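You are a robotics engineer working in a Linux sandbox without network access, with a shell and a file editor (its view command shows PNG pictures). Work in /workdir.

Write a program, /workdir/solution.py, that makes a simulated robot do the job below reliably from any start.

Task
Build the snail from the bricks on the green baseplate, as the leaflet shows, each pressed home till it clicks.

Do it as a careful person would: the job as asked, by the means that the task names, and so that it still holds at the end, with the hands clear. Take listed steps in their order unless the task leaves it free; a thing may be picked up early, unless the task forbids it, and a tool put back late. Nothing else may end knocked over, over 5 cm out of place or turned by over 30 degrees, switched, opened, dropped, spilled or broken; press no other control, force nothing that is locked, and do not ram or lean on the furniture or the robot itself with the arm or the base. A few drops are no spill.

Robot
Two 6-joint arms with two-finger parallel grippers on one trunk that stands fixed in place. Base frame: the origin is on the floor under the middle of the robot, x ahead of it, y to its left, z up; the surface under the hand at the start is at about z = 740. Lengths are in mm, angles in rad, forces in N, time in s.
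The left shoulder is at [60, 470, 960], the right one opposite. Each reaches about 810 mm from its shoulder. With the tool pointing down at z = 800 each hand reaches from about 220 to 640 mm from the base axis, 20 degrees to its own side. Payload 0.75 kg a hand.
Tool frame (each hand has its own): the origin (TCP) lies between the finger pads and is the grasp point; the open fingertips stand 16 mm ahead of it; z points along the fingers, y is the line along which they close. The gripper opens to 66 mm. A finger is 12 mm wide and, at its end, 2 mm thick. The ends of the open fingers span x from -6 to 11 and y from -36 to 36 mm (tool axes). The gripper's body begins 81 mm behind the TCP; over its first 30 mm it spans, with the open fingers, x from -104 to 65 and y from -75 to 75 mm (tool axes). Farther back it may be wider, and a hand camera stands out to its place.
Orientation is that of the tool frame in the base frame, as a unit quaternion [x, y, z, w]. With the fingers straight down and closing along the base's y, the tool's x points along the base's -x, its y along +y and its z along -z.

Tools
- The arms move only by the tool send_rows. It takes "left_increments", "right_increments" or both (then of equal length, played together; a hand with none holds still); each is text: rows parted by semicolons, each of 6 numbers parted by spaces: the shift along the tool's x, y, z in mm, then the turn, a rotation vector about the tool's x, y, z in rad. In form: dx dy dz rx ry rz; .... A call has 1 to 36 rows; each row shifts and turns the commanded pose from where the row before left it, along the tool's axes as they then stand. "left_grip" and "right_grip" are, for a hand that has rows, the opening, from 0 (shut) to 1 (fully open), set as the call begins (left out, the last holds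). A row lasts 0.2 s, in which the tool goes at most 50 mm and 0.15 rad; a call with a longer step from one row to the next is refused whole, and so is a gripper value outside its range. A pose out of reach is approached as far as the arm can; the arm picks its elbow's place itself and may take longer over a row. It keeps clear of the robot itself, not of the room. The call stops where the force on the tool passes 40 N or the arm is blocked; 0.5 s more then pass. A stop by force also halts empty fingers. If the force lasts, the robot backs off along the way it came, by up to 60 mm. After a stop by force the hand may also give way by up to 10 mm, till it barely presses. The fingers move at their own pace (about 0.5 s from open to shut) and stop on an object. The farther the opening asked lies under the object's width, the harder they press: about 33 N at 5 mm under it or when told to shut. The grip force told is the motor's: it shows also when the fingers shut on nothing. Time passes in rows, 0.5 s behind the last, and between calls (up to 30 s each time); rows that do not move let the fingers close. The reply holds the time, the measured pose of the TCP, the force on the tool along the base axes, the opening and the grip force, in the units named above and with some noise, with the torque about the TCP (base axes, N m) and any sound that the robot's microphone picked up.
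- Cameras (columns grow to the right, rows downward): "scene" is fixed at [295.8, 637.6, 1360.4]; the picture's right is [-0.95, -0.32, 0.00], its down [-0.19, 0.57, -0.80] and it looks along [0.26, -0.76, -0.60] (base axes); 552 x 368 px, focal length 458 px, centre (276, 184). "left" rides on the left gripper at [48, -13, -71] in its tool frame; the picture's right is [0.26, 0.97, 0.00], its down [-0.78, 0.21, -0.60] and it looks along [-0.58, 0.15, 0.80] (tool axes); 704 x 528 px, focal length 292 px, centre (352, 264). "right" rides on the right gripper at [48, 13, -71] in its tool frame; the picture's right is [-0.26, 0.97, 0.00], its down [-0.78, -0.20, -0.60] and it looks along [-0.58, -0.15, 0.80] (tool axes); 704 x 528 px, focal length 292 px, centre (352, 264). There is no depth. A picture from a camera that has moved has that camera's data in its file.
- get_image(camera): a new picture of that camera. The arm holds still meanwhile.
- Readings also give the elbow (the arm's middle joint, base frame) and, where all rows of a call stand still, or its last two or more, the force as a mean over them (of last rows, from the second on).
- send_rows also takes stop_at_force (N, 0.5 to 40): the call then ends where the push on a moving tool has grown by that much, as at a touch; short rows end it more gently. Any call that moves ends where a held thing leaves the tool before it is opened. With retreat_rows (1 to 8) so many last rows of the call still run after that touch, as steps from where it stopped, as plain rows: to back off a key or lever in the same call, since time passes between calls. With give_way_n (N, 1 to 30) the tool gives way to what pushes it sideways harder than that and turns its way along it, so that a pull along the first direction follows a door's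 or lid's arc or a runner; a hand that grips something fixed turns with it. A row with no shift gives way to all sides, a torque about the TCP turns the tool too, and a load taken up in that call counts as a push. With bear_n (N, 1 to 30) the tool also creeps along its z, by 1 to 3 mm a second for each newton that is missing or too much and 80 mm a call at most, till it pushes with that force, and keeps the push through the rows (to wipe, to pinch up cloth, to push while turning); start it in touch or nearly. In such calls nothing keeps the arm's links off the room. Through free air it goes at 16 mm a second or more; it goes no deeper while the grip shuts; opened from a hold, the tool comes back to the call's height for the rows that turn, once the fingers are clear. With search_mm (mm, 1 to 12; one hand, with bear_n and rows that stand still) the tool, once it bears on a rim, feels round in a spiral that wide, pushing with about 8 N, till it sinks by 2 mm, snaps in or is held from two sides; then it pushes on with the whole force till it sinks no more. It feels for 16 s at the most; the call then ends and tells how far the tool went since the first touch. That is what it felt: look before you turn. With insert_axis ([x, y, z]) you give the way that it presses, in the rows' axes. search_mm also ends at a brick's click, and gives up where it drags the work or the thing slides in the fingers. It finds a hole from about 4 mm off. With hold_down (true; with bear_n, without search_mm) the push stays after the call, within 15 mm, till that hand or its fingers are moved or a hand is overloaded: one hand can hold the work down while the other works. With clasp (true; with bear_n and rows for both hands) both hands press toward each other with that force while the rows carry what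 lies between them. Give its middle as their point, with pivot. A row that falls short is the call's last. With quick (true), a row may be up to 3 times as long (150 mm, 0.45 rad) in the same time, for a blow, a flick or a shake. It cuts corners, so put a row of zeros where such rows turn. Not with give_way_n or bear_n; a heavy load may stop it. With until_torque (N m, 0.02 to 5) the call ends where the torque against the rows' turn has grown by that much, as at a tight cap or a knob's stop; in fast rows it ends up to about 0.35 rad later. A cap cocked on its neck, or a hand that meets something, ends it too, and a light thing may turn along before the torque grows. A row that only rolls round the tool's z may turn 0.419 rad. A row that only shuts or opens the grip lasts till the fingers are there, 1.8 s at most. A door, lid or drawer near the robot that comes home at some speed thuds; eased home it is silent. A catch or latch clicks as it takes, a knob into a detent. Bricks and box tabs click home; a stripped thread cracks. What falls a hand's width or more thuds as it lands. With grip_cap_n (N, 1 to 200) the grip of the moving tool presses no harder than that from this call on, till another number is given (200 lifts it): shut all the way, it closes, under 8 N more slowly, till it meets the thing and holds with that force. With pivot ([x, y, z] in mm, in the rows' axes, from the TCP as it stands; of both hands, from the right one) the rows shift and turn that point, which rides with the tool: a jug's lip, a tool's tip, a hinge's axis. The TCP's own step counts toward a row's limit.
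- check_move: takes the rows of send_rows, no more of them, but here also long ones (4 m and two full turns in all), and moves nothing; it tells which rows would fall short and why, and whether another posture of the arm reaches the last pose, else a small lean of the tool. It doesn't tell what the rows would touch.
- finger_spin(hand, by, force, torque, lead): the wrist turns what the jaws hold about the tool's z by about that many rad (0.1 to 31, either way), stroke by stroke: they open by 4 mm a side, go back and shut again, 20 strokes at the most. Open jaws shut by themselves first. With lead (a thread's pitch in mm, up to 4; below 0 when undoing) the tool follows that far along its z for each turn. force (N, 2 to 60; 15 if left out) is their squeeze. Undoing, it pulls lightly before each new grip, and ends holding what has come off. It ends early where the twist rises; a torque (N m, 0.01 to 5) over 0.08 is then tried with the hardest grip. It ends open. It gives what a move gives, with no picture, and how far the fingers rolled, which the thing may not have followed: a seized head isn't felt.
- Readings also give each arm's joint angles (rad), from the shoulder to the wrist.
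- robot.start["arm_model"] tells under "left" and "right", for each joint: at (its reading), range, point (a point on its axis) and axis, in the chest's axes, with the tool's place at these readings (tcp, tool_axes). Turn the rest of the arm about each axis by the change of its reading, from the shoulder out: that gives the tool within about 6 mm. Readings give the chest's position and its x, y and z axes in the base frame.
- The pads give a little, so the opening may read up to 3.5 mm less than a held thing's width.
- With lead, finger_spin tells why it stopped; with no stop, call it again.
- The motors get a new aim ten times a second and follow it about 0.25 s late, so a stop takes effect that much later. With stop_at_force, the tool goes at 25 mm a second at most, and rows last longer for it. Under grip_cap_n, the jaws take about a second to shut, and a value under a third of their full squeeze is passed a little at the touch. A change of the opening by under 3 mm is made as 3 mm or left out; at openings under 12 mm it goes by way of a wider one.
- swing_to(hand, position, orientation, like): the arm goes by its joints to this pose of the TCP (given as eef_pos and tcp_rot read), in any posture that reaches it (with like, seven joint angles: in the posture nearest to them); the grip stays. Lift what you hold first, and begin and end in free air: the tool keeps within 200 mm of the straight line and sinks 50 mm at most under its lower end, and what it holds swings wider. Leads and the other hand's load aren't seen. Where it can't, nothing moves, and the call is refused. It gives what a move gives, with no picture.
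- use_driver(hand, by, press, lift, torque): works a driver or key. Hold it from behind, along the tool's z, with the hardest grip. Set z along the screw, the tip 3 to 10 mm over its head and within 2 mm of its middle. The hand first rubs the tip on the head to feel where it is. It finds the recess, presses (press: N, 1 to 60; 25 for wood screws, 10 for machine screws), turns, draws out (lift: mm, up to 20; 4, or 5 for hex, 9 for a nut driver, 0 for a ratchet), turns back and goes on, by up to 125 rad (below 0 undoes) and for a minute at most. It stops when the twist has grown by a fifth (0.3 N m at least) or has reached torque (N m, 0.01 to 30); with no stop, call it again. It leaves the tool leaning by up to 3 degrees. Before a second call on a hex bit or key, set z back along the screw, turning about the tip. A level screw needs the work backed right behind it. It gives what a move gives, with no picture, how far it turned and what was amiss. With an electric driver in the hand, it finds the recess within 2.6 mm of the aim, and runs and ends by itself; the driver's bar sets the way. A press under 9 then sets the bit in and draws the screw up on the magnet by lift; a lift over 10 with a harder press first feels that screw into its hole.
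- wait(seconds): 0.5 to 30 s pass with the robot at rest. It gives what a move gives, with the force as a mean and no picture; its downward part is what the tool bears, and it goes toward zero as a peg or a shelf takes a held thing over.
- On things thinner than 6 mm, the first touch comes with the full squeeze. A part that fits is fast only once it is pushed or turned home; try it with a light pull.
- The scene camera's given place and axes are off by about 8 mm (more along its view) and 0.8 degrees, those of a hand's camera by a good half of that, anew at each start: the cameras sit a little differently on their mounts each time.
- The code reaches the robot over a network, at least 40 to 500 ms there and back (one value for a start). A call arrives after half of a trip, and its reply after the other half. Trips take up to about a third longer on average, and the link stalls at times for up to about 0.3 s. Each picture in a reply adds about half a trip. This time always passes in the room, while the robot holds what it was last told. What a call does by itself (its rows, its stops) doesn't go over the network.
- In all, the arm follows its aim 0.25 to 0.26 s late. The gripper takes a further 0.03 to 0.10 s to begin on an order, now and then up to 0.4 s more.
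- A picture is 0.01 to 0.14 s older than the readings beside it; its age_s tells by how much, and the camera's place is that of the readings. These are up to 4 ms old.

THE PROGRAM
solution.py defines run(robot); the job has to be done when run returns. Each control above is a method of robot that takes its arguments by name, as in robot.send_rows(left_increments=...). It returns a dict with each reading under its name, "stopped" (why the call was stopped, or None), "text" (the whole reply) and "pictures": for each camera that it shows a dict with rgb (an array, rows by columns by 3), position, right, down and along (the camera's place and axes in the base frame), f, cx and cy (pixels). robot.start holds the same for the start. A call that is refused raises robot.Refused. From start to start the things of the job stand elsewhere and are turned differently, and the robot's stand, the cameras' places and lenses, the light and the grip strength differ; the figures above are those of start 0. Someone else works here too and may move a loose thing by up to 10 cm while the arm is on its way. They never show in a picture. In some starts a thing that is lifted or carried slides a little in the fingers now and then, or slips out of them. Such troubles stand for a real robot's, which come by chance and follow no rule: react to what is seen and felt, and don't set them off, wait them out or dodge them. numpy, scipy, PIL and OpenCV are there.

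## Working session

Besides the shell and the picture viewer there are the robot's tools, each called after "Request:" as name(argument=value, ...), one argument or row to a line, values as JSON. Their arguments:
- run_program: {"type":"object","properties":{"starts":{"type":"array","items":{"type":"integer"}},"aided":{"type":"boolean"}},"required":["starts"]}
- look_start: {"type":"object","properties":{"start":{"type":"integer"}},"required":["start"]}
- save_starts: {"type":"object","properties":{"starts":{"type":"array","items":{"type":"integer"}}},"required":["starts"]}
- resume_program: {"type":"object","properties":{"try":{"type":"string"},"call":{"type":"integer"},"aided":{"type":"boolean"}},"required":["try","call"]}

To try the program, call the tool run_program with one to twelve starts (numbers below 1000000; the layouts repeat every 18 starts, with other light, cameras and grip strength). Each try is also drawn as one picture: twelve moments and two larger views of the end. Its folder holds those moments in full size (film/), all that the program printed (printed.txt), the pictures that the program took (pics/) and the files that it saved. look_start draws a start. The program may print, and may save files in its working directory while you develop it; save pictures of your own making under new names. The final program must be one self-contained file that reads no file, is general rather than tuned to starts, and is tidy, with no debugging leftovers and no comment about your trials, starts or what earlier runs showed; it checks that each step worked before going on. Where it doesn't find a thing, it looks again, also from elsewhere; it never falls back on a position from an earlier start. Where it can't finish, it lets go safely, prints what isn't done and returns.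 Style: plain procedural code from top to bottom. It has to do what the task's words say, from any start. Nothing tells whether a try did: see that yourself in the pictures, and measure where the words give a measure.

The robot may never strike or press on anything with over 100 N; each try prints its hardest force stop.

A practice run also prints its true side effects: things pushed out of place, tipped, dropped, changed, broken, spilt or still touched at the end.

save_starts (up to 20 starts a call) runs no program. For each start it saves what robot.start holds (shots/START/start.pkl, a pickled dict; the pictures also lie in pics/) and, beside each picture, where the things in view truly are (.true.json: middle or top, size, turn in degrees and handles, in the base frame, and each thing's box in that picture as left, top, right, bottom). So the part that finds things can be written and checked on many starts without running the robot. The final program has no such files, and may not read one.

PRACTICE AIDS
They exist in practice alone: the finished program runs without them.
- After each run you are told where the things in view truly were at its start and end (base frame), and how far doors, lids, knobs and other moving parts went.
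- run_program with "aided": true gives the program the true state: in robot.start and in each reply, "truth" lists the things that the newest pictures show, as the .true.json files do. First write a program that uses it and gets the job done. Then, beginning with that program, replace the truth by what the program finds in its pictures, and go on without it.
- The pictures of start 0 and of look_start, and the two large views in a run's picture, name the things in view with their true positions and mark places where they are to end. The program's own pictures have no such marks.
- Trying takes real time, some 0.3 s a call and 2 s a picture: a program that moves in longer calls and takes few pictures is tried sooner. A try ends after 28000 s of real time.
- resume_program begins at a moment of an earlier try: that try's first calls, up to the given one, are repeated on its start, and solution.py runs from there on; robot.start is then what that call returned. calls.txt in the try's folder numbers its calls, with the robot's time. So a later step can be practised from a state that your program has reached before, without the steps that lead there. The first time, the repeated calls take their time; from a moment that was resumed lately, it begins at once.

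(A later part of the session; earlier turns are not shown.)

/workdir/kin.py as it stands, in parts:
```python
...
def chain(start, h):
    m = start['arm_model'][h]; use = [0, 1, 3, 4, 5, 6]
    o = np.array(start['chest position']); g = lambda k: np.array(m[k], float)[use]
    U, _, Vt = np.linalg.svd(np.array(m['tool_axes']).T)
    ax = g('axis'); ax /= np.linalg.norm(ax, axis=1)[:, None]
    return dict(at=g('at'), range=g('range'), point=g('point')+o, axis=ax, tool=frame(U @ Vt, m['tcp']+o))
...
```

```bash
cd /workdir; cat vis.py
```

```text
import numpy as np, cv2
from scipy.spatial.transform import Rotation as Rot
G = dict(R=4.53, r=3.0, sh=4.12, H=19.2, h=6.4, gap=0.25, lip=7.0, flat=16.0, base=6.4)
PITCH = 16.0
def frame(R=np.eye(3), p=(0, 0, 0)):
    T = np.eye(4); T[:3, :3] = R; T[:3, 3] = p; return T
def turn(v): return Rot.from_rotvec(v).as_matrix()
def flat(x, y, z, yaw): return frame(turn([0, 0, yaw]), [x, y, z])
def apply(T, P): return P @ T[:3, :3].T + T[:3, 3]
inv = np.linalg.inv
def shape(kind):
    cols, rows, h = {'base': (12, 6, G['base']), '2x4': (4, 2, G['H']), '2x3': (3, 2, G['H']), '2x2': (2, 2, G['H']), 'slope': (2, 2, G['H']), 'plate': (2, 2, G['h']), 'round': (1, 1, G['H'])}[kind]
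    a, b = cols*8-G['gap'], rows*8-G['gap']
    studs = np.array([[(i-(cols-1)/2)*16, (j-(rows-1)/2)*16, h] for i in range(1 if kind == 'slope' else cols) for j in range(rows)])
    prof = [(-a, 0), (a, 0), (a, h), (-a, h)]
    if kind == 'slope': prof = [(-a, 0), (a, 0), (a, G['lip']), (-16+G['flat'], h), (-a, h)]
    prof = np.array(prof, float)
    d = np.roll(prof, -1, 0)-prof
    n = np.c_[d[:, 1], np.zeros(len(d)), -d[:, 0]]; n /= np.linalg.norm(n, axis=1)[:, None]
    V = np.c_[prof[:, 0], np.zeros(len(d)), prof[:, 1]]
    planes = np.r_[np.c_[n, (n*V).sum(1)], [[0, 1, 0, b], [0, -1, 0, b]]]
    k = len(prof); Y = np.array([0, b, 0]); edges = []
    for i in range(k):
        edges += [(V[i]-Y, V[i]+Y, i, (i-1) % k), (V[i]+Y, V[(i+1) % k]+Y, i, k), (V[i]-Y, V[(i+1) % k]-Y, i, k+1)]
    return dict(kind=kind, a=a, b=b, h=h, studs=studs, planes=planes, edges=edges, corners=np.r_[V+Y, V-Y])
def ring(c, r, n):
    t = (np.arange(n)+0.5)*2*np.pi/n
    u = np.c_[np.cos(t), np.sin(t), 0*t]; d = np.c_[-np.sin(t), np.cos(t), 0*t]
    return (c[:, None]+r*u).reshape(-1, 3), np.tile(d, (len(c), 1)), np.tile(u, (len(c), 1))
def outline(S, eye, step=2.0, n=16):
    P, D, K = [], [], []
    def add(p, d, k): P.append(p); D.append(np.broadcast_to(d, p.shape)); K.append(np.full(len(p), k))
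    if S['kind'] == 'round':
        p, d, u = ring(np.array([[0, 0, S['h']]]), S['a'], 32); add(p, d, 1)
        p, d, u = ring(np.zeros((1, 3)), S['a'], 32); m = ((eye-p)*u).sum(1) > 0; add(p[m], d[m], 0)
        dist = np.hypot(*eye[:2])
        if dist > S['a']:
            for s in (-1, 1):
                t = np.arctan2(eye[1], eye[0])+s*np.arccos(S['a']/dist)
                z = np.arange(1, S['h'], step); add(np.c_[S['a']*np.cos(t)+0*z, S['a']*np.sin(t)+0*z, z], np.array([0, 0, 1.]), 0)
    else:
        front = S['planes'][:, :3] @ eye > S['planes'][:, 3]
        for p, q, i, j in S['edges']:
            if front[i] or front[j]:
                L = np.linalg.norm(q-p); m = max(2, int(L/step))
                add(p+np.outer((np.arange(m)+0.5)/m, q-p), (q-p)/L, 1 if front[i] and front[j] else 0)
    top = S['studs']+[0, 0, G['sh']]
    p, d, u = ring(top, G['R'], n); add(p, d, 2)
    p, d, u = ring(top, G['r'], n); add(p, d, 3)
    p, d, u = ring(S['studs'], G['R'], n); m = ((eye-p)*u).sum(1) > 0; add(p[m], d[m], 4)
    return np.vstack(P), np.vstack(D), np.concatenate(K)
def hides(S, P, eye):
    v = eye-P
    def cyl(c, r, h):
        o = P[:, None]-c; vv = v[:, None]
        A = (vv[..., :2]**2).sum(-1)+1e-9; B = (o[..., :2]*vv[..., :2]).sum(-1); C = (o[..., :2]**2).sum(-1)-r*r
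        disc = B*B-A*C; s = np.sqrt(np.maximum(disc, 0))
        z0, z1 = -o[..., 2]/vv[..., 2], (h-o[..., 2])/vv[..., 2]
        lo = np.maximum(np.maximum((-B-s)/A, np.minimum(z0, z1)), 0); hi = np.minimum(np.minimum((-B+s)/A, np.maximum(z0, z1)), 1)
        return ((disc > 0) & (hi > lo)).any(1)
    if S['kind'] == 'round': out = cyl(np.zeros((1, 3)), S['a']-0.05, S['h']-0.05)
    else:
        g = P @ S['planes'][:, :3].T-S['planes'][:, 3]+0.05; r = v @ S['planes'][:, :3].T
        t = -g/np.where(np.abs(r) < 1e-9, 1e-9, r)
        out = np.where(r < 0, t, 0).max(1).clip(0) < np.where(r >= 0, t, 1).min(1).clip(None, 1)
    return out | cyl(S['studs'], G['R']-0.05, G['sh']-0.05)
def view(p):
    R = np.c_[p['right'], p['down'], p['along']]; U, _, Vt = np.linalg.svd(R)
    rgb = p['rgb']
    img = np.sqrt(rgb.astype(np.float32)+8)*16
    dark = (cv2.GaussianBlur(rgb, (0, 0), 1.5).max(2) < 45).astype(np.uint8)
    dark = cv2.morphologyEx(dark, cv2.MORPH_OPEN, np.ones((5, 5)))
    n, lab = cv2.connectedComponents(dark)
    m = np.isin(lab, np.setdiff1d(lab[-1], [0])).astype(np.uint8)
    m = cv2.dilate(cv2.morphologyEx(m, cv2.MORPH_CLOSE, np.ones((15, 15))), np.ones((9, 9)))
    return dict(T=frame(U @ Vt, p['position']), f=p['f'], c=np.array([p['cx'], p['cy']]), img=cv2.GaussianBlur(img, (0, 0), 0.7), rgb=rgb, mask=m > 0, k=0.0)
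def project(V, Pc):
    x = Pc[:, :2]/Pc[:, 2:]
    return V['f']*x*(1+V['k']*(x*x).sum(1, keepdims=True))+V['c']-0.5
def samples(V, T, parts, others=()):
    eye = V['T'][:3, 3]; Ps, Ds, Ks = [], [], []
    for S, L in parts:
        p, d, k = outline(S, apply(inv(T @ L), eye)); Ps.append(apply(L, p)); Ds.append(d @ L[:3, :3].T); Ks.append(k)
    P, D, K = np.vstack(Ps), np.vstack(Ds), np.concatenate(Ks)
    Pc = apply(inv(V['T']) @ T, P); uv = project(V, Pc); h, w = V['mask'].shape
    ok = (Pc[:, 2] > 20) & (uv[:, 0] > 4) & (uv[:, 0] < w-5) & (uv[:, 1] > 4) & (uv[:, 1] < h-5)
    ok[ok] = ~V['mask'][uv[ok, 1].astype(int), uv[ok, 0].astype(int)]
    for S, W in [(S, T @ L) for S, L in parts]+list(others):
        if ok.any(): ok[ok] = ~hides(S, apply(inv(W) @ T, P[ok]), apply(inv(W), eye))
    return P[ok], D[ok], K[ok]
def measure(V, T, P, D, reach):
    C = inv(V['T']) @ T; Pc = apply(C, P); uv = project(V, Pc)
    t = project(V, apply(C, P+0.1*D))-uv; t /= np.linalg.norm(t, axis=1)[:, None]+1e-9
    n = np.c_[-t[:, 1], t[:, 0]]
    s = np.arange(-reach-1, reach+1.01, 0.5)
    xy = (uv[:, None]+n[:, None]*s[:, None]).astype(np.float32)
    prof = cv2.remap(V['img'], xy[..., 0], xy[..., 1], cv2.INTER_CUBIC, borderMode=cv2.BORDER_REPLICATE)
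    g = np.linalg.norm(prof[:, 2:]-prof[:, :-2], axis=2); s = s[1:-1]
    a, b, c = g[:, :-2], g[:, 1:-1], g[:, 2:]
    peak = (b >= a) & (b > c)
    at = s[1:-1]+0.25*(a-c)/np.minimum(a-2*b+c, -1e-6)*peak
    return Pc, uv, n, at, b*peak
def fit(V, T, parts, others=(), sigmas=(6, 4, 2.5, 1.5, 1, 0.8), prior=(10, 0.1), kinds=(0, 1, 2, 3, 4)):
    T0 = T.copy()
    for sg in sigmas:
        P, D, K = samples(V, T, parts, others); m = np.isin(K, kinds); P, D, K = P[m], D[m], K[m]
        if len(P) < 10: return T, None
        for it in range(2):
            Pc, uv, n, at, g = measure(V, T, P, D, 2.5*sg+1)
            C = inv(V['T']) @ T
            gc = V['f']/Pc[:, 2:]*np.c_[n, -(n*Pc[:, :2]).sum(1)/Pc[:, 2]]
            go = gc @ C[:3, :3]; J = np.c_[go, np.cross(P, go)]
            e = inv(T0) @ T; e = np.r_[e[:3, 3], Rot.from_matrix(e[:3, :3]).as_rotvec()]
            W0 = np.diag(np.repeat(1/np.array(prior)**2, 3)); x = np.zeros(6)
            for em in range(4):
                w = g*g*np.exp(-0.5*((at-(J @ x)[:, None])/sg)**2); sw = w.sum(1)
                r = (w*at).sum(1)/(sw+1e-9); conf = sw/(sw+30)
                W = conf/(sg*sg*8)
                x = np.linalg.solve((J.T*W) @ J+W0, (J.T*W) @ r-W0 @ e)
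            T = T @ frame(turn(x[3:]), x[:3])
    return T, dict(P=P, K=K, uv=uv, n=n, r=r-J @ x, conf=conf, J=J, Pc=Pc)
def draw(V, T, parts, others=(), s=2, img=None, col=(255, 0, 255)):
    if img is None: img = cv2.resize(V['rgb'][..., ::-1], None, fx=s, fy=s, interpolation=cv2.INTER_CUBIC)
    P, D, K = samples(V, T, parts, others)
    for u, v in project(V, apply(inv(V['T']) @ T, P)):
        cv2.circle(img, (int(round(((u+.5)*s-.5)*16)), int(round(((v+.5)*s-.5)*16))), 12, col, -1, cv2.LINE_AA, 4)
    return img
def green(V):
    c = cv2.GaussianBlur(V['rgb'], (0, 0), 1).astype(np.float32)
    return (c[..., 1] > 1.25*np.maximum(c[..., 0], c[..., 2])+4)
def coarse(V, T, S, m):
    from scipy.optimize import minimize
    m = m & ~V['mask']
    mm = cv2.resize(m.astype(np.float32), None, fx=.5, fy=.5, interpolation=cv2.INTER_AREA); ok = cv2.resize((~V['mask']).astype(np.float32), None, fx=.5, fy=.5, interpolation=cv2.INTER_AREA)
    def mv(x): return T @ frame(turn(x[3:]*0.01), x[:3])
    def cost(x):
        Pc = apply(inv(V['T']) @ mv(x), S['corners']); Pc[:, 2] = Pc[:, 2].clip(5)
        im = np.zeros(mm.shape, np.uint8); cv2.fillConvexPoly(im, cv2.convexHull((project(V, Pc)*8).astype(np.int32)), 255, cv2.LINE_AA, 4)
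        im = im/255*ok
        return -(im*mm).sum()/(im+mm-im*mm).sum()+2e-5*(x*x).sum()
    x = np.zeros(6)
    for k in range(2):
        x = minimize(cost, x, method='Nelder-Mead', options=dict(initial_simplex=x+np.r_[np.zeros((1, 6)), np.eye(6)*5], xatol=.1, fatol=1e-4)).x
    return mv(x), -cost(x)
def floor_map(V, z, x0, y0, nx, ny, scale):
    K = np.array([[V['f'], 0, V['c'][0]-0.5], [0, V['f'], V['c'][1]-0.5], [0, 0, 1]])
    return K @ inv(V['T'])[:3] @ np.array([[1/scale, 0, x0], [0, 1/scale, y0], [0, 0, z], [0, 0, 1]])
def on_plane(V, uv, T, z):
    C = inv(T) @ V['T']; r = np.c_[(uv+0.5-V['c'])/V['f'], np.ones(len(uv))] @ C[:3, :3].T
    return C[:3, 3]+r*((z-C[2, 3])/r[:, 2:])
def stud_marks(V, z, reach=330):
    s = 1.5; n = int(2*reach*s); x0, y0 = V['T'][:2, 3]+100*V['T'][:2, 2]-reach
    H = floor_map(V, z, x0, y0, n, n, s)
    warp = lambda im: cv2.warpPerspective(im, H, (n, n), flags=cv2.INTER_LINEAR | cv2.WARP_INVERSE_MAP)
    im = warp(V['img']); ok = warp((~V['mask']).astype(np.float32)) > 0.99
    j, i = np.mgrid[:n, :n]; ok &= H[2, 0]*i+H[2, 1]*j+H[2, 2] > 20
    gx, gy = cv2.Sobel(im, -1, 1, 0)/8, cv2.Sobel(im, -1, 0, 1)/8
    xx, yy, xy = (gx*gx).sum(2), (gy*gy).sum(2), (gx*gy).sum(2); w = ok/(xx+yy+4)
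    v, u = np.mgrid[-8:9, -8:9]; r = np.hypot(u, v)/s; band = ((r > 2.4) & (r < 5))*1.0; band /= band.sum(); t = 2*np.arctan2(v, u)
    resp = cv2.filter2D((xx-yy)*w, -1, band*np.cos(t))+cv2.filter2D(2*xy*w, -1, band*np.sin(t))
    j, i = np.nonzero((resp == cv2.dilate(resp, np.ones((15, 15)))) & (resp > 0.25) & ok)
    return np.c_[x0+i/s, y0+j/s, z+0*i], resp[j, i]
def pixels(V, P):
    Pc = apply(inv(V['T']), P); uv = project(V, Pc); h, w = V['mask'].shape
    ok = (Pc[:, 2] > 20) & (uv[:, 0] > 4) & (uv[:, 0] < w-5) & (uv[:, 1] > 4) & (uv[:, 1] < h-5)
    ij = np.where(ok[:, None], uv, 0).round().astype(int)
    return uv, (ij[:, 1], ij[:, 0]), ok & ~V['mask'][ij[:, 1], ij[:, 0]]
def find_plate(V):
    from scipy.optimize import least_squares
    top = G['base']+G['sh']; g = green(V)
    P, _ = stud_marks(V, 740+top)
    uv, ij, ok = pixels(V, P); ok &= cv2.dilate(g.astype(np.uint8), np.ones((15, 15)))[ij] > 0
    P, uv = P[ok], uv[ok]
    if len(P) < 10: return None
    d = (P[:, None, 0]-P[:, 0])+1j*(P[:, None, 1]-P[:, 1])
    side = np.abs(np.abs(d)-16) < 1.8
    cross = (side*np.exp(4j*np.angle(d))).sum(1); score = np.abs((np.abs(d) < 36) @ cross)*(np.abs(cross) > 2.5)
    k = np.argmax(score)
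    if score[k] < 15: return None
    T0 = T = flat(*P[k, :2], 740, np.angle(cross[k])/4); x = np.zeros(6)
    for radius in (26, 40, 60, 90, 130, 220, 220):
        L = on_plane(V, uv, T, top)[:, :2]; cell = np.round(L/16)
        use = (np.linalg.norm(L-16*cell, axis=1) < 3) & (np.linalg.norm(L, axis=1) < radius)
        x = least_squares(lambda x: np.r_[(on_plane(V, uv[use], T0 @ frame(turn(x[3:]/100), x[:3]), top)[:, :2]-16*cell[use]).ravel()*2, x/[5, 5, 10, 3, 3, 10]], x, loss='soft_l1').x
        T = T0 @ frame(turn(x[3:]/100), x[:3])
    i, j = np.mgrid[-13:14, -13:14]
    c = cv2.GaussianBlur(V['rgb'], (0, 0), 1).astype(np.float32); pale = (c.max(2) < 1.3*c.min(2))
    ev = np.zeros(i.size)
    for a, b in ((-5, -5), (-5, 5), (5, -5), (5, 5)):
        _, ij, ok = pixels(V, apply(T, np.c_[i.ravel()*16+a, j.ravel()*16+b, np.full(i.size, G['base'])]))
        ev += ok*(g[ij]*1.0-pale[ij])/4
    ev = ev.reshape(i.shape); cell = cell[use & (np.abs(cell) < 14).all(1)].astype(int)+13
    ev[cell[:, 0], cell[:, 1]] = 1
    options = sorted(((ev[a:a+n, b:b+m].sum(), a, b, n, m) for n, m in ((12, 6), (6, 12)) for a in range(14-n, 14) for b in range(14-m, 14)), reverse=True)
    s, a, b, n, m = options[0]
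    if s < 15 or s-options[1][0] < 1.0: return None
    return T @ flat((a-13+(n-1)/2)*16, (b-13+(m-1)/2)*16, 0, 0 if n == 12 else np.pi/2)
def tensor(V, blur):
    if blur not in V:
        gx, gy = cv2.Sobel(V['img'], -1, 1, 0)/8, cv2.Sobel(V['img'], -1, 0, 1)/8
        xx, yy, xy = (cv2.GaussianBlur((a*b).sum(2), (0, 0), blur) for a, b in ((gx, gx), (gy, gy), (gx, gy)))
        V[blur] = np.dstack([xx-yy, 2*xy])*(~V['mask']/(xx+yy+6))[..., None]
    return V[blur]
def match(V, T, P, D, moves, blur=1.5):
    C = inv(V['T']) @ T; uv = project(V, apply(C, P)); t = project(V, apply(C, P+0.1*D))-uv
    a = 2*np.arctan2(t[:, 1], t[:, 0]); want = -np.c_[np.cos(a), np.sin(a)].astype(np.float32)
    M = (C @ moves).astype(np.float32); Pc = M[:, :3, :3] @ P.T.astype(np.float32)+M[:, :3, 3:]
    z = np.float32(V['f'])/np.maximum(Pc[:, 2], 1)
    got = cv2.remap(tensor(V, blur), Pc[:, 0]*z+np.float32(V['c'][0]-.5), Pc[:, 1]*z+np.float32(V['c'][1]-.5), cv2.INTER_LINEAR)
    return (got*want).sum(2).mean(1)
def grid(xs, ys, zs, yaws):
    x, y, z, a = (g.ravel() for g in np.meshgrid(xs, ys, zs, yaws)); M = np.tile(np.eye(4), (len(x), 1, 1))
    M[:, 0, 0] = M[:, 1, 1] = np.cos(a); M[:, 1, 0] = np.sin(a); M[:, 0, 1] = -np.sin(a); M[:, :3, 3] = np.c_[x, y, z]
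    return M
def span(reach, step): return np.arange(-round(reach/step), round(reach/step)+1)*step
def seek(V, T, parts, others, moves, blur=1.5, most=500):
    P, D, K = samples(V, T, parts, others)
    if len(P) < 20: return T, 0
    k = np.random.default_rng(0).permutation(len(P))[:most]
    s = match(V, T, P[k], D[k], moves, blur)
    return T @ moves[np.argmax(s)], s.max()
def quality(V, T, parts, others=()):
    return seek(V, T, parts, others, np.eye(4)[None], 0.8, 2000)[1]
```

```bash
cd /workdir; cat kin.py mot.py; cat e8.py
```

```text
import numpy as np
from scipy.spatial.transform import Rotation as Rot
from vis import frame, turn, inv
def chain(start, h):
    m = start['arm_model'][h]; use = [0, 1, 3, 4, 5, 6]
    o = np.array(start['chest position']); g = lambda k: np.array(m[k], float)[use]
    U, _, Vt = np.linalg.svd(np.array(m['tool_axes']).T)
    ax = g('axis'); ax /= np.linalg.norm(ax, axis=1)[:, None]
    return dict(at=g('at'), range=g('range'), point=g('point')+o, axis=ax, tool=frame(U @ Vt, m['tcp']+o))
def forward(A, q):
    T = np.eye(4); ax = np.zeros((6, 3)); pt = np.zeros((6, 3))
    Rs = Rot.from_rotvec(A['axis']*(q-A['at'])[:, None]).as_matrix()
    for j in range(6):
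        ax[j] = T[:3, :3] @ A['axis'][j]; pt[j] = T[:3, :3] @ A['point'][j]+T[:3, 3]
        T = T @ frame(Rs[j], A['point'][j]-Rs[j] @ A['point'][j])
    T = T @ A['tool']
    return T, np.r_[np.cross(ax, T[:3, 3]-pt).T, ax.T]
def gap(T0, T1): return np.r_[T1[:3, 3]-T0[:3, 3], Rot.from_matrix(T1[:3, :3] @ T0[:3, :3].T).as_rotvec()]
def solve(A, T, q):
    q = np.array(q, float)
    for i in range(30):
        F, J = forward(A, q); e = gap(F, T)
        if np.abs(e*[1, 1, 1, 200, 200, 200]).max() < 0.01: break
        d = np.linalg.solve(J, e); q += d*min(1, 0.4/np.abs(d).max())
    return q
def pose(r, h): return frame(Rot.from_quat(r[h+'_tcp_rot']).as_matrix(), r[h+'_eef_pos'])
def joints(r, h): return np.array(r[h+'_joint angles'])[[0, 1, 3, 4, 5, 6]]
from vis import *
from kin import *
from scipy.optimize import least_squares
DOWN = np.diag([-1., 1, -1])
LAG = np.array([0, -8, 2, 0, 0, 0])/1000
BAND = np.array([3, 17, 7, 4, 7, 5])/1000
W = dict(log=[], n=0)
def say(*a): print('%6.1f' % W['reply']['time_s'], *a, file=open('out.txt', 'a'))
def setup(robot):
    r = robot.start; W['robot'] = robot; W['arms'] = {}; W['reply'] = r
    for h in ('left', 'right'):
        A = chain(r, h); q = solve(A, pose(r, h), joints(r, h))
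        A.update(name=h, q=q, aim=q.copy(), way=np.zeros(6), offset=np.zeros(6), trim=np.zeros(6), width=66.)
        A['given'] = frame((inv(pose(r, h)) @ view(r['pictures'][h])['T'])[:3, :3], [48, 13 if h == 'right' else -13, -71]); A['mount'] = A['given'].copy()
        W['arms'][h] = A
def tool(A): return forward(A, A['q']+A['offset'])[0]
def send(A, rows, grip=None, **opt):
    h = A['name']
    if grip is not None: opt[h+'_grip'] = float(np.clip(grip/66, 0, 1))
    r = W['robot'].send_rows(**{h+'_increments': '; '.join(' '.join('%.5f' % v for v in row) for row in rows)}, **opt)
    W['reply'] = r; A['q'] = solve(A, pose(r, h), joints(r, h)); A['width'] = r[h+'_gripper_width']
    extra = [l for l in r['text'].split('\n') if not l.startswith(('left_', 'right_', 'time_s', 'chest', 'stops so far')) and 'joints allow' not in l]
    if extra or r['stopped']: say('   >>', extra)
    return r
def play(A, aims, grip=None, rest=0, **opt):
    Ts = [forward(A, q)[0] for q in [A['aim']]+list(aims)]
    rows = [np.r_[d[:3, 3], Rot.from_matrix(d[:3, :3]).as_rotvec()] for d in (inv(a) @ b for a, b in zip(Ts, Ts[1:]))]+[np.zeros(6)]*rest
    for k in range(0, len(rows), 36):
        r = send(A, rows[k:k+36], grip, **opt)
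        if r['stopped']:
            A['aim'] = A['q'].copy(); A['way'][:] = 0
            return False
    if len(aims): A['aim'] = np.array(aims[-1])
    return True
def posture(A, T):
    d = T[:3, 3]-200*T[:3, 2]-A['point'][1]
    q = solve(A, T, [np.arctan2(d[1], d[0])*A['axis'][0, 2], 0.7, 1.3, 0, 1.1, 0])-A['offset']
    q[5] = (q[5]+np.pi) % (2*np.pi)-np.pi
    ok = (q > A['range'][:, 0]+0.04).all() and (q < A['range'][:, 1]-0.04).all() and np.abs(gap(forward(A, q+A['offset'])[0], T)).max() < 0.1
    return q if ok else None
def path(A, goals, step=28):
    q0 = A['q']; aims = []; last = q0
    for T in goals:
        q1 = posture(A, T)
        p0, p1 = forward(A, q0)[0][:3, 3], forward(A, q1)[0][:3, 3]
        n = int(max(np.linalg.norm(p1-p0)/step, (np.abs(q1-q0)[[0, 3, 5]].sum()+abs((q1-q0)[[1, 2, 4]].sum()))/0.12))+1
        for s in np.arange(1, n+1)/n:
            q = q0+s*(q1-q0)
            q = solve(A, frame(forward(A, q)[0][:3, :3], p0+s*(p1-p0)), q)
            moved = np.abs(q-last) > 0.001
            A['way'] = np.where(moved, np.sign(q-last), A['way']); last = np.where(moved, q, last)
            aims.append(q+LAG+BAND*A['way'])
        q0 = q1
    return aims
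def glide(A, *goals, step=28, grip=None, rest=1, **opt):
    return play(A, path(A, goals, step), grip, rest, **opt)
def shift(A, d, n=1, **opt):
    C = forward(A, A['aim'])[0]; aims = []
    for s in np.arange(1, n+1)/n:
        aims.append(solve(A, frame(turn(s*d[3:]) @ C[:3, :3], C[:3, 3]+s*d[:3]), A['aim']))
    return play(A, aims, **opt)
def nudge(A, T, tol=0.3, tries=15, verbose=False):
    hist = []
    for k in range(tries):
        now, J = forward(A, A['q']+A['offset']); e = gap(now, T); hist.append('%.1f,%.1f' % tuple(e[:2]))
        if np.hypot(*e[:2]) < tol: break
        d = np.zeros(6); d[3:5] = 0.7*np.linalg.solve(J[:2, 3:5], e[:2]); d[5] = 0.5*(e[5]-J[5] @ d)/J[5, 5]
        if not play(A, [A['aim']+d]): break
    if verbose: say('nudge', len(hist), ' '.join(hist), 'z %.1f' % e[2], np.degrees(e[3:]))
def shoot(A):
    p = W['robot'].get_image(camera=A['name'])['pictures'][A['name']]
    V = view(p); A['q'] = solve(A, frame(V['T'][:3, :3] @ A['given'][:3, :3].T, W['reply'][A['name']+'_eef_pos']), A['q'])
    V['q'] = A['q'].copy(); V['T'] = tool(A) @ A['mount']; V['width'] = A['width']
    return V
def aimed(p, yaw, lean=0.0): return frame(turn([0, 0, yaw]) @ turn([0, -lean, 0]) @ DOWN, p)
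def yaw_of(T): return np.arctan2(T[1, 0], T[0, 0])
def finger_tips(A, views):
    img = np.max([V['rgb'].max(2) for V in views], 0); out = []
    for s in (-1, 1):
        a, b = project(views[0], apply(inv(A['given']), np.array([[7, 34.4*s, 16.], [8, 33.4*s, 16.]])))
        u0, v0 = a.astype(int)-50
        patch = cv2.resize(img[v0:v0+100, u0:u0+100], None, fx=3, fy=3, interpolation=cv2.INTER_CUBIC)
        level, _ = cv2.threshold(patch, 0, 1, cv2.THRESH_OTSU)
        m = cv2.morphologyEx((patch < level).astype(np.uint8), cv2.MORPH_OPEN, np.ones((3, 3)))
        _, lab, stats, _ = cv2.connectedComponentsWithStats(m)
        v, u = np.nonzero(lab == 1+np.argmax(stats[1:, 4])); uv = (np.c_[u, v]+.5)/3-.5+[u0, v0]
        out.append(uv[np.argmax(uv @ (b-a))])
    return np.array(out)
TIPS = np.array([[7, -34.4, 16], [7, 34.4, 16]])
def calibrate(A, seen, tips, tipw=1.0):
    P0 = seen[0][0]['T'] @ seen[0][1]
    def model(x): return frame(turn(x[9:12]), x[6:9]) @ A['given'], flat(P0[0, 3]+x[12], P0[1, 3]+x[13], 740+x[14], yaw_of(P0)+x[15])
    def resid(x):
        M, P = model(x); R = []
        for V, C, H in seen:
            E = inv(C) @ inv(forward(A, V['q']+x[:6])[0] @ M) @ P
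            R.append(np.linalg.cholesky(inv(inv(H)*30+np.diag([.4, .4, .4, .002, .002, .002])**2)).T @ np.r_[E[:3, 3], Rot.from_matrix(E[:3, :3]).as_rotvec()])
        R.append((project(seen[0][0], apply(inv(M), TIPS))-tips).ravel()*tipw)
        return np.r_[np.concatenate(R), x/np.r_[.005, .012, .012, .025, .025, .08, 5, 5, 7, .007, .007, .007, 100, 100, 3, 1]]
    f = least_squares(resid, np.zeros(16), loss='soft_l1', x_scale=np.r_[[.01]*6, 1, 1, 1, .01, .01, .01, 1, 1, 1, .01]); x = f.x
    A['offset'] = x[:6]; A['mount'], P = model(x)
    say('calibrated', A['name'], 'cost %.1f' % f.cost, np.degrees(x[:6]), x[6:9], np.degrees(x[9:12]), 'tips', (project(seen[0][0], apply(inv(A['mount']), TIPS))-tips).ravel(), P[:3, 3])
    return P
import pickle
I4 = np.eye(4)
def snap(name, V, items):
    img = None
    for T, parts, others in items: img = draw(V, T, parts, others, img=img)
    cv2.imwrite('d_%03d_%s.jpg' % (W['n'], name), img); W['n'] += 1
def show(T): return np.r_[T[:3, 3], Rot.from_matrix(T[:3, :3]).as_euler('xyz', degrees=True)]
def see_plate(V, T, parts, others=()):
    T, _ = seek(V, T, parts, others, grid(span(8, 1), span(8, 1), [0], span(.03, .015)))
    return fit(V, T, parts, others, sigmas=(2.5, 1.5, 1, 0.8), prior=(3, .02))
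def run(robot):
    np.set_printoptions(precision=2, suppress=True, linewidth=200)
    setup(robot); A = W['arms']['right']; truth = robot.start['truth']
    glide(W['arms']['left'], aimed([300, 400, 950], 0))
    parts = [(shape('base'), I4)]; seen = []; views = []
    def look():
        V = shoot(A); views.append(V); T = find_plate(V)
        if T is None: say('no plate'); return
        T, d = fit(V, T, parts, sigmas=(2.5, 1.5, 1, .8), prior=(50, .3))
        if seen and np.cos(yaw_of(T)-yaw_of(seen[0][0]['T'] @ seen[0][1])) < 0: T = T @ flat(0, 0, 0, np.pi)
        if not seen and np.sin(yaw_of(T)) < 0: T = T @ flat(0, 0, 0, np.pi)
        say('plate', show(T), d['conf'].mean())
        seen.append((V, inv(V['T']) @ T, (d['J'].T*d['conf']) @ d['J']))
    for y in (-470, -380, -290):
        glide(A, aimed([450, y, 920], np.pi/2-0.26, -0.15)); look()
    tips = finger_tips(A, views)
    P = seen[-1][0]['T'] @ seen[-1][1]
    for yaw in (-0.8, 0.6, 1.6, 2.8):
        glide(A, aimed([P[0, 3]-10*np.cos(yaw), P[1, 3]-10*np.sin(yaw), 850], yaw)); look()
    calibrate(A, seen, tips, 0.01)
    P = calibrate(A, seen, tips)
    say('CALIBRATED'); log = []
    def rel(tag, show_=True):
        nonlocal P, H
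        V = shoot(A); Bh = V['T'] @ inv(A['mount']) @ H
        P, d = see_plate(V, P, parts, [(S, Bh)])
        Bh, e = fit(V, Bh, [(S, I4)], sigmas=(5, 4, 2.5, 1.5, 1, .8), prior=(3, .05)); H = inv(tool(A)) @ Bh
        if show_: say(tag, 'rel', show(inv(P @ L) @ Bh), 'plate', show(P)[[0, 1, 2, 5]], 'hand', show(inv(frame(DOWN)) @ H)[:3], '%.2f %.2f' % (quality(V, P, parts, [(S, Bh)]), quality(V, Bh, [(S, I4)])))
        return show(inv(P @ L) @ Bh)
    def bear(n, **opt):
        r = send(A, [np.zeros(6)]*4, bear_n=n, insert_axis=list(-tool(A)[2, :3]), **opt)
        A['aim'] = A['q'].copy(); A['way'][:] = 0
    jobs = [('red two-by-three brick', '2x3', (501, -395), -40, 0, [(0, .8), (0, 0), (0, 0), (0, 0)], {}),
            ('yellow two-by-two brick', '2x2', (354, -172), 48, 0, [(1.2, 0), (.6, 0), (0, 0)], dict(search_mm=4))]
    for name, kind, near, x, layer, offs, opt in jobs:
        t = min([t for t in truth if t['name'] == name], key=lambda t: np.hypot(*(np.array(t['centre'][:2])-near)))
        S = shape(kind); B = flat(*t['centre'][:2], 740, np.radians(t['yaw']))
        yaw = min([yaw_of(B)+k*np.pi for k in range(-2, 3)], key=lambda y: abs(y-0.7)); B = flat(*B[:3, 3], yaw)
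        up = tool(A); up[2, 3] = max(up[2, 3], 850)
        glide(A, up, aimed(B[:3, 3]+[0, 0, 110], yaw), aimed(B[:3, 3]+[0, 0, 60], yaw), grip=66)
        V = shoot(A); B, d = fit(V, B+np.outer([5, 4, 0, 0], [0, 0, 0, 1]), [(S, I4)], sigmas=(12, 8, 6, 4, 2.5, 1.5, 1, .8), prior=(5, .01)); say('brick', show(B), t['centre'], t['yaw'], d['conf'].mean())
        snap('brick', V, [(B, [(S, I4)], ())])
        G_ = aimed(B[:3, 3]+[0, 0, 25], yaw_of(B))
        glide(A, G_, step=8, grip=52); say('at grasp', gap(tool(A), G_))
        nudge(A, G_, 1, verbose=True)
        before = inv(tool(A)) @ B
        play(A, [], grip=0, rest=4); say('width', A['width'], W['reply']['right_grasp_force'], gap(tool(A), G_))
        L = flat(x, 0, 6.4+19.2*layer, 0); H = before.copy(); H[1, 3] = 0
        goal = lambda dz: P @ flat(off[0], off[1], dz, 0) @ L @ inv(H)
        up = tool(A); up[2, 3] += 100; off = (0, 0)
        glide(A, up, goal(80), goal(30)); rel('high')
        for off in offs:
            glide(A, goal(16)); rel('hover0', False)
            glide(A, goal(6.5), step=4)
            for k in range(2):
                T = goal(4.45); now, J = forward(A, A['q']+A['offset']); T[:2, 3] -= J[:2, 1]/J[2, 1]*(T[2, 3]-now[2, 3])
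                nudge(A, T, verbose=True); break
            rel('hover %s' % (off,))
            aim0 = A['aim'].copy(); gap0 = (tool(A)-goal(4.45))[2, 3]
            for F in (3, 8, 13, 18, 23):
                J = forward(A, A['q'])[1]; d = np.zeros(6); d[1] = gap0/-J[2, 1]-J[2, 1]*F/200000; d[2] = -J[2, 2]*F/200000
                play(A, [(A['aim']+aim0+d)/2, aim0+d], rest=2)
                r = W['reply']; log.append((A['aim'].copy(), A['q'].copy(), r['right_wrist_force'], r['right_torque']))
                e = show(inv(P @ L) @ tool(A) @ H)
                say('    F', F, e, r['right_wrist_force'])
                if F == 3: rel('  touch')
                if e[2] < 0.3: break
            e = rel('  pressed')
            play(A, [A['aim']+s*(aim0-A['aim']) for s in (.25, .5, .75, 1)])
            if e[2] < 1: break
        rel('unloaded')
        pickle.dump((A, log), open('log.pkl', 'wb'))
        play(A, [], grip=38, rest=3); say('open', A['width'])
        up = tool(A); up[2, 3] += 50; glide(A, up, step=12); say('up', gap(tool(A), up))
        V = shoot(A); P, d = see_plate(V, P, parts, [(S, P @ L)])
        Bh, e = fit(V, P @ L, [(S, I4)], sigmas=(5, 4, 2.5, 1.5, 1, .8), prior=(3, .05)); say('result', show(inv(P @ L) @ Bh), show(P))
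        parts.append((S, L))
```

View /workdir/start0/pics/000_scene.png

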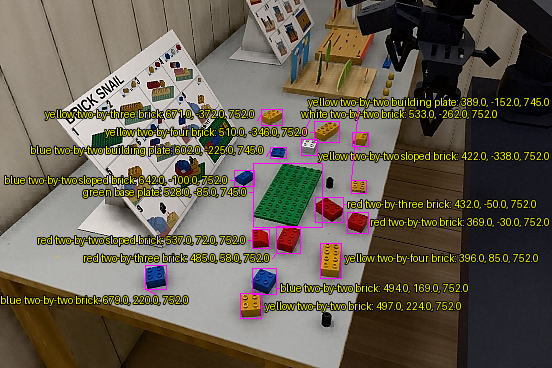

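```bash
cd /workdir; ls runs | tail -30; python - <<'E'
import json,glob
for s in (1,4,14):
    d=json.load(open(glob.glob(f'shots/{s}/pics/*scene.true.json')[0])) if glob.glob(f'shots/{s}/pics/*scene.true.json') else None
    if d is None: print(glob.glob(f'shots/{s}/*')); continue
    th = d if isinstance(d,list) else d.get('things',d)
    print(s)
    for t in th: print('  ',t.get('name'),t.get('centre',t.get('middle')),t.get('yaw',t.get('turn')))
E
```

```text
002_start1
003_start0
004_start1
005_start11
005_start12
005_start7
006_start1
007_start0
007_start10
007_start2
007_start3
007_start4
007_start5
007_start6
007_start8
007_start9
008_start1
009_start1
010_start1
011_start1
012_start1
013_start1
014_start1
015_start1
016_start1
017_start2
018_start2
019_start2
1
   green base plate [467.0, -149.0, 745.0] 89.0
   yellow two-by-two sloped brick [342.0, -320.0, 752.0] -16.0
   yellow two-by-four brick [430.0, 50.0, 752.0] -180.0
   yellow two-by-four brick [610.0, -422.0, 752.0] 105.0
   red two-by-three brick [513.0, 121.0, 752.0] -82.0
   red two-by-three brick [501.0, -395.0, 752.0] 80.0
   yellow two-by-two brick [354.0, -172.0, 752.0] -29.0
   red two-by-two brick [372.0, 129.0, 752.0] -12.0
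   white two-by-two brick [481.0, -472.0, 752.0] -92.0
   blue two-by-two brick [371.0, -91.0, 752.0] -164.0
   yellow two-by-three brick [575.0, -312.0, 752.0] 86.0
   red two-by-two sloped brick [501.0, 6.0, 752.0] 18.0
   blue two-by-two brick [388.0, 197.0, 752.0] 80.0
   blue two-by-two sloped brick [565.0, -191.0, 752.0] 34.0
   blue two-by-two building plate [347.0, -388.0, 745.0] -43.0
   yellow two-by-two building plate [564.0, -22.0, 745.0] -89.0
4
   green base plate [424.0, -53.0, 745.0] -85.0
   yellow two-by-two sloped brick [364.0, -323.0, 752.0] 32.0
   yellow two-by-four brick [285.0, 72.0, 752.0] -92.0
   yellow two-by-four brick [416.0, -461.0, 752.0] 62.0
   red two-by-three brick [296.0, -28.0, 752.0] 166.0
   red two-by-three brick [294.0, -323.0, 752.0] 61.0
   yellow two-by-two brick [481.0, 148.0, 752.0] -27.0
   red two-by-two brick [522.0, -126.0, 752.0] -144.0
   white two-by-two brick [318.0, -243.0, 752.0] -33.0
   blue two-by-two brick [367.0, 178.0, 752.0] 118.0
   yellow two-by-three brick [296.0, -122.0, 752.0] 21.0
   red two-by-two sloped brick [506.0, 89.0, 752.0] 32.0
   blue two-by-two brick [419.0, 101.0, 752.0] 88.0
   blue two-by-two sloped brick [300.0, -461.0, 752.0] 164.0
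   blue two-by-two building plate [531.0, -253.0, 745.0] -91.0
   yellow two-by-two building plate [417.0, -207.0, 745.0] -122.0
14
   green base plate [432.0, -71.0, 745.0] 91.0
   yellow two-by-two sloped brick [306.0, 12.0, 752.0] -143.0
   yellow two-by-four brick [426.0, 141.0, 752.0] -171.0
   yellow two-by-four brick [364.0, -468.0, 752.0] 32.0
   red two-by-three brick [289.0, -56.0, 752.0] -109.0
   red two-by-three brick [409.0, -252.0, 752.0] -67.0
   yellow two-by-two brick [515.0, -93.0, 752.0] 174.0
   red two-by-two brick [447.0, 210.0, 752.0] 139.0
   white two-by-two brick [386.0, 70.0, 752.0] 165.0
   blue two-by-two brick [441.0, 67.0, 752.0] 18.0
   yellow two-by-three brick [306.0, -333.0, 752.0] -25.0
   red two-by-two sloped brick [361.0, 200.0, 752.0] 34.0
   blue two-by-two brick [511.0, 107.0, 752.0] -145.0
   blue two-by-two sloped brick [523.0, -153.0, 752.0] 49.0
   blue two-by-two building plate [529.0, -320.0, 745.0] 134.0
   yellow two-by-two building plate [322.0, -220.0, 745.0] 20.0
```

```bash
cd /workdir; cat build.sh; cat runs/016_start1/out.txt | cut -c1-200 | tail -42; python - <<'E'
import pickle,numpy as np
from kin import *
s=pickle.load(open('shots/1/start.pkl','rb'))
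A=chain(s,'right'); np.set_printoptions(precision=2,suppress=True)
print(A['point'],A['axis'],A['range'],A['tool'],A['at'])
E
```

```text
#!/bin/bash
# concatenates dev parts into solution.py
cat "$@" | grep -v -E '^from (vis|kin|mot) import' > solution.py
  80.4     F 23 [-1.52  1.05  0.04  0.43  0.1   0.03] [5.3, 3.7, 23.5]
  80.4   pressed rel [-0.18  0.14  0.8   0.21 -1.08  0.12] plate [ 471.65 -147.03  742.19   89.13] hand [  0.68   0.2  -23.91] 0.80 0.77
  83.3 unloaded rel [-0.2   0.15  0.81  0.3  -0.97  0.06] plate [ 470.64 -147.43  742.12   89.23] hand [  0.67   0.23 -23.75] 0.80 0.75
  86.1 open 37.6
  88.4 up [ 0.57  0.11  2.07  0.   -0.01  0.  ]
  88.4 result [-0.    0.41  0.47  0.81 -1.12  0.05] [ 470.46 -147.57  741.17   -0.1     0.24   89.26]
  95.7 brick [ 360.84 -169.05  741.7    -0.11    0.03  -28.55] [354.0, -172.0, 752.0] -29.0 0.9313945566856543
  98.9 at grasp [-0.63 -0.79 -2.25 -0.    0.    0.  ]
 102.7 nudge 4 -0.6,-0.8 -1.0,-1.1 -1.6,-0.7 -0.5,-0.8 z -1.9 [-0.22 -0.18 -0.15]
 104.8 width 30.8 23.0 [-0.45 -0.27 -2.02 -0.   -0.01 -0.  ]
 110.9 high rel [-1.38 -0.98 30.15  0.13  0.39 -0.  ] plate [ 470.6  -147.57  742.45   89.2 ] hand [ -0.36   0.48 -26.61] 0.81 0.76
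 127.7 nudge 10 1.9,-0.9 1.7,-0.5 0.0,-0.8 0.0,-0.8 0.0,-0.8 0.1,-0.6 0.1,-0.5 0.4,-0.2 0.4,-0.2 0.3,-0.0 z 0.7 [ 0.77  0.55 -0.2 ]
 127.7 hover (1.2, 0) rel [ 1.27 -0.27  4.4  -0.65  0.93  0.24] plate [ 470.59 -147.97  741.68   89.19] hand [ -0.41   0.5  -26.35] 0.81 0.75
 130.6     F 3 [ 0.6  -0.23  4.58 -0.56  1.09 -0.14] [-4.9, -3.6, 4.7]
 130.6   touch rel [ 1.03 -0.15  4.57 -0.55  1.28 -0.06] plate [ 470.67 -148.56  741.85   89.21] hand [ -0.55   0.57 -26.22] 0.83 0.73
 133.5     F 8 [ 0.78 -0.1   4.56 -0.44  1.37  0.03] [1.3, 1.0, 13.2]
 135.4     F 13 [ 0.58 -0.21  4.46 -0.44  1.37  0.03] [3.1, 4.0, 18.3]
 137.4     F 18 [ 0.37 -0.4   3.67 -0.59  1.2   0.02] [5.4, 6.7, 21.4]
 139.2     F 23 [-0.41 -0.13  2.55 -0.44  1.37  0.02] [5.7, 5.2, 23.8]
 139.2   pressed rel [ 1.11 -0.23  4.33 -0.03  0.3   0.13] plate [ 470.53 -149.27  742.22   89.18] hand [  0.23   0.61 -24.03] 0.80 0.75
 149.9 nudge 4 1.6,-0.6 0.9,-0.2 0.3,-0.3 -0.2,-0.0 z -3.2 [ 0.1   0.29 -0.26]
 149.9 hover (0.6, 0) rel [ 1.07 -0.73  7.86 -0.49  0.01  0.28] plate [ 468.79 -149.83  741.57   89.58] hand [  0.33   0.71 -23.05] 0.81 0.75
 152.8     F 3 [ 0.37 -1.27  7.86 -0.56  0.02 -0.05] [4.0, 3.8, 0.2]
 152.8   touch rel [ 0.4  -1.3   7.41 -0.68  0.13 -0.07] plate [ 468.84 -149.95  742.1    89.6 ] hand [  0.26   0.7  -23.  ] 0.82 0.73
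 155.7     F 8 [-0.75 -0.7   6.39 -0.38  0.24  0.01] [1.1, 1.7, 0.8]
 157.6     F 13 [-2.21  0.45  4.36 -0.23  0.4  -0.08] [4.2, 4.0, 10.8]
 159.5     F 18 [-2.31  0.45  4.36 -0.23  0.4  -0.08] [6.0, 6.9, 15.7]
 161.3     F 23 [-2.51  0.38  4.37 -0.39  0.4   0.08] [4.3, 5.2, 20.8]
 161.3   pressed rel [-2.    0.33  4.61 -0.58 -0.43  0.06] plate [ 468.87 -150.33  742.12   89.61] hand [  0.37   0.67 -22.78] 0.83 0.74
 171.1 nudge 3 -0.4,-1.1 0.2,-0.3 -0.1,0.1 z -3.6 [0.02 0.39 0.13]
 171.1 hover (0, 0) rel [ 0.72 -2.43  7.43 -0.63 -0.06 -0.01] plate [ 468.22 -149.69  741.91   89.61] hand [  0.56   0.68 -22.87] 0.82 0.76
 174.0     F 3 [-0.24 -2.53  4.79 -0.37  0.09  0.02] [-0.7, -2.0, 6.2]
 174.0   touch rel [-0.06 -1.85  4.68 -0.41  0.03 -0.02] plate [ 468.85 -149.91  742.11   89.6 ] hand [  0.58   0.72 -22.85] 0.82 0.76
 176.8     F 8 [-0.1  -1.86  4.56 -0.19  0.11 -0.05] [-3.4, -4.3, 13.0]
 178.7     F 13 [-0.26 -2.26  4.18 -0.43  0.02  0.03] [-2.3, -0.5, 18.0]
 180.5     F 18 [-0.65 -2.17  3.77 -0.43  0.01 -0.14] [3.4, 4.3, 24.1]
 182.3     F 23 [-0.91 -2.21  2.18 -0.51 -0.07  0.02] [4.9, 5.4, 25.1]
 182.3   pressed rel [ 0.   -2.03  4.39  0.27 -0.26 -0.01] plate [ 469.   -150.44  742.33   89.61] hand [  0.9    0.73 -20.41] 0.81 0.76
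 185.2 unloaded rel [-0.22 -2.02  5.58  0.53 -0.05 -0.07] plate [ 468.68 -150.13  741.9    89.61] hand [  0.93   0.78 -19.83] 0.81 0.76
 188.0 open 37.6
 190.3 up [ 1.14  0.18  4.36  0.01 -0.01 -0.  ]
 190.3 result [-0.1  -2.03  4.07 -0.02 -0.13 -0.33] [ 468.78 -150.    741.56    0.04    0.06   89.64]
[[  59.9 -469.8  911.9]
 [  59.9 -469.8  960. ]
 [ 164.4 -397.3 1238.1]
 [ 327.2 -284.3 1210.7]
 [ 408.6 -227.8 1197. ]
 [ 407.6 -228.5 1092.3]] [[ 0.    0.    1.  ]
 [-0.57  0.82  0.  ]
 [-0.57  0.82  0.  ]
 [ 0.81  0.56 -0.14]
 [-0.57  0.82 -0.  ]
 [-0.01 -0.01 -1.  ]] [[-3.05  3.05]
 [-1.82  1.22]
 [ 0.03  3.11]
 [-3.05  3.05]
 [-1.83  2.2 ]
 [-3.05  3.05]] [[  -1.     -0.     -0.01  406.8 ]
 [  -0.      1.     -0.01 -229.1 ]
 [   0.01   -0.01   -1.    997.3 ]
 [   0.      0.      0.      1.  ]] [ 0.61  0.23  1.48 -0.    1.44  0.6 ]
```

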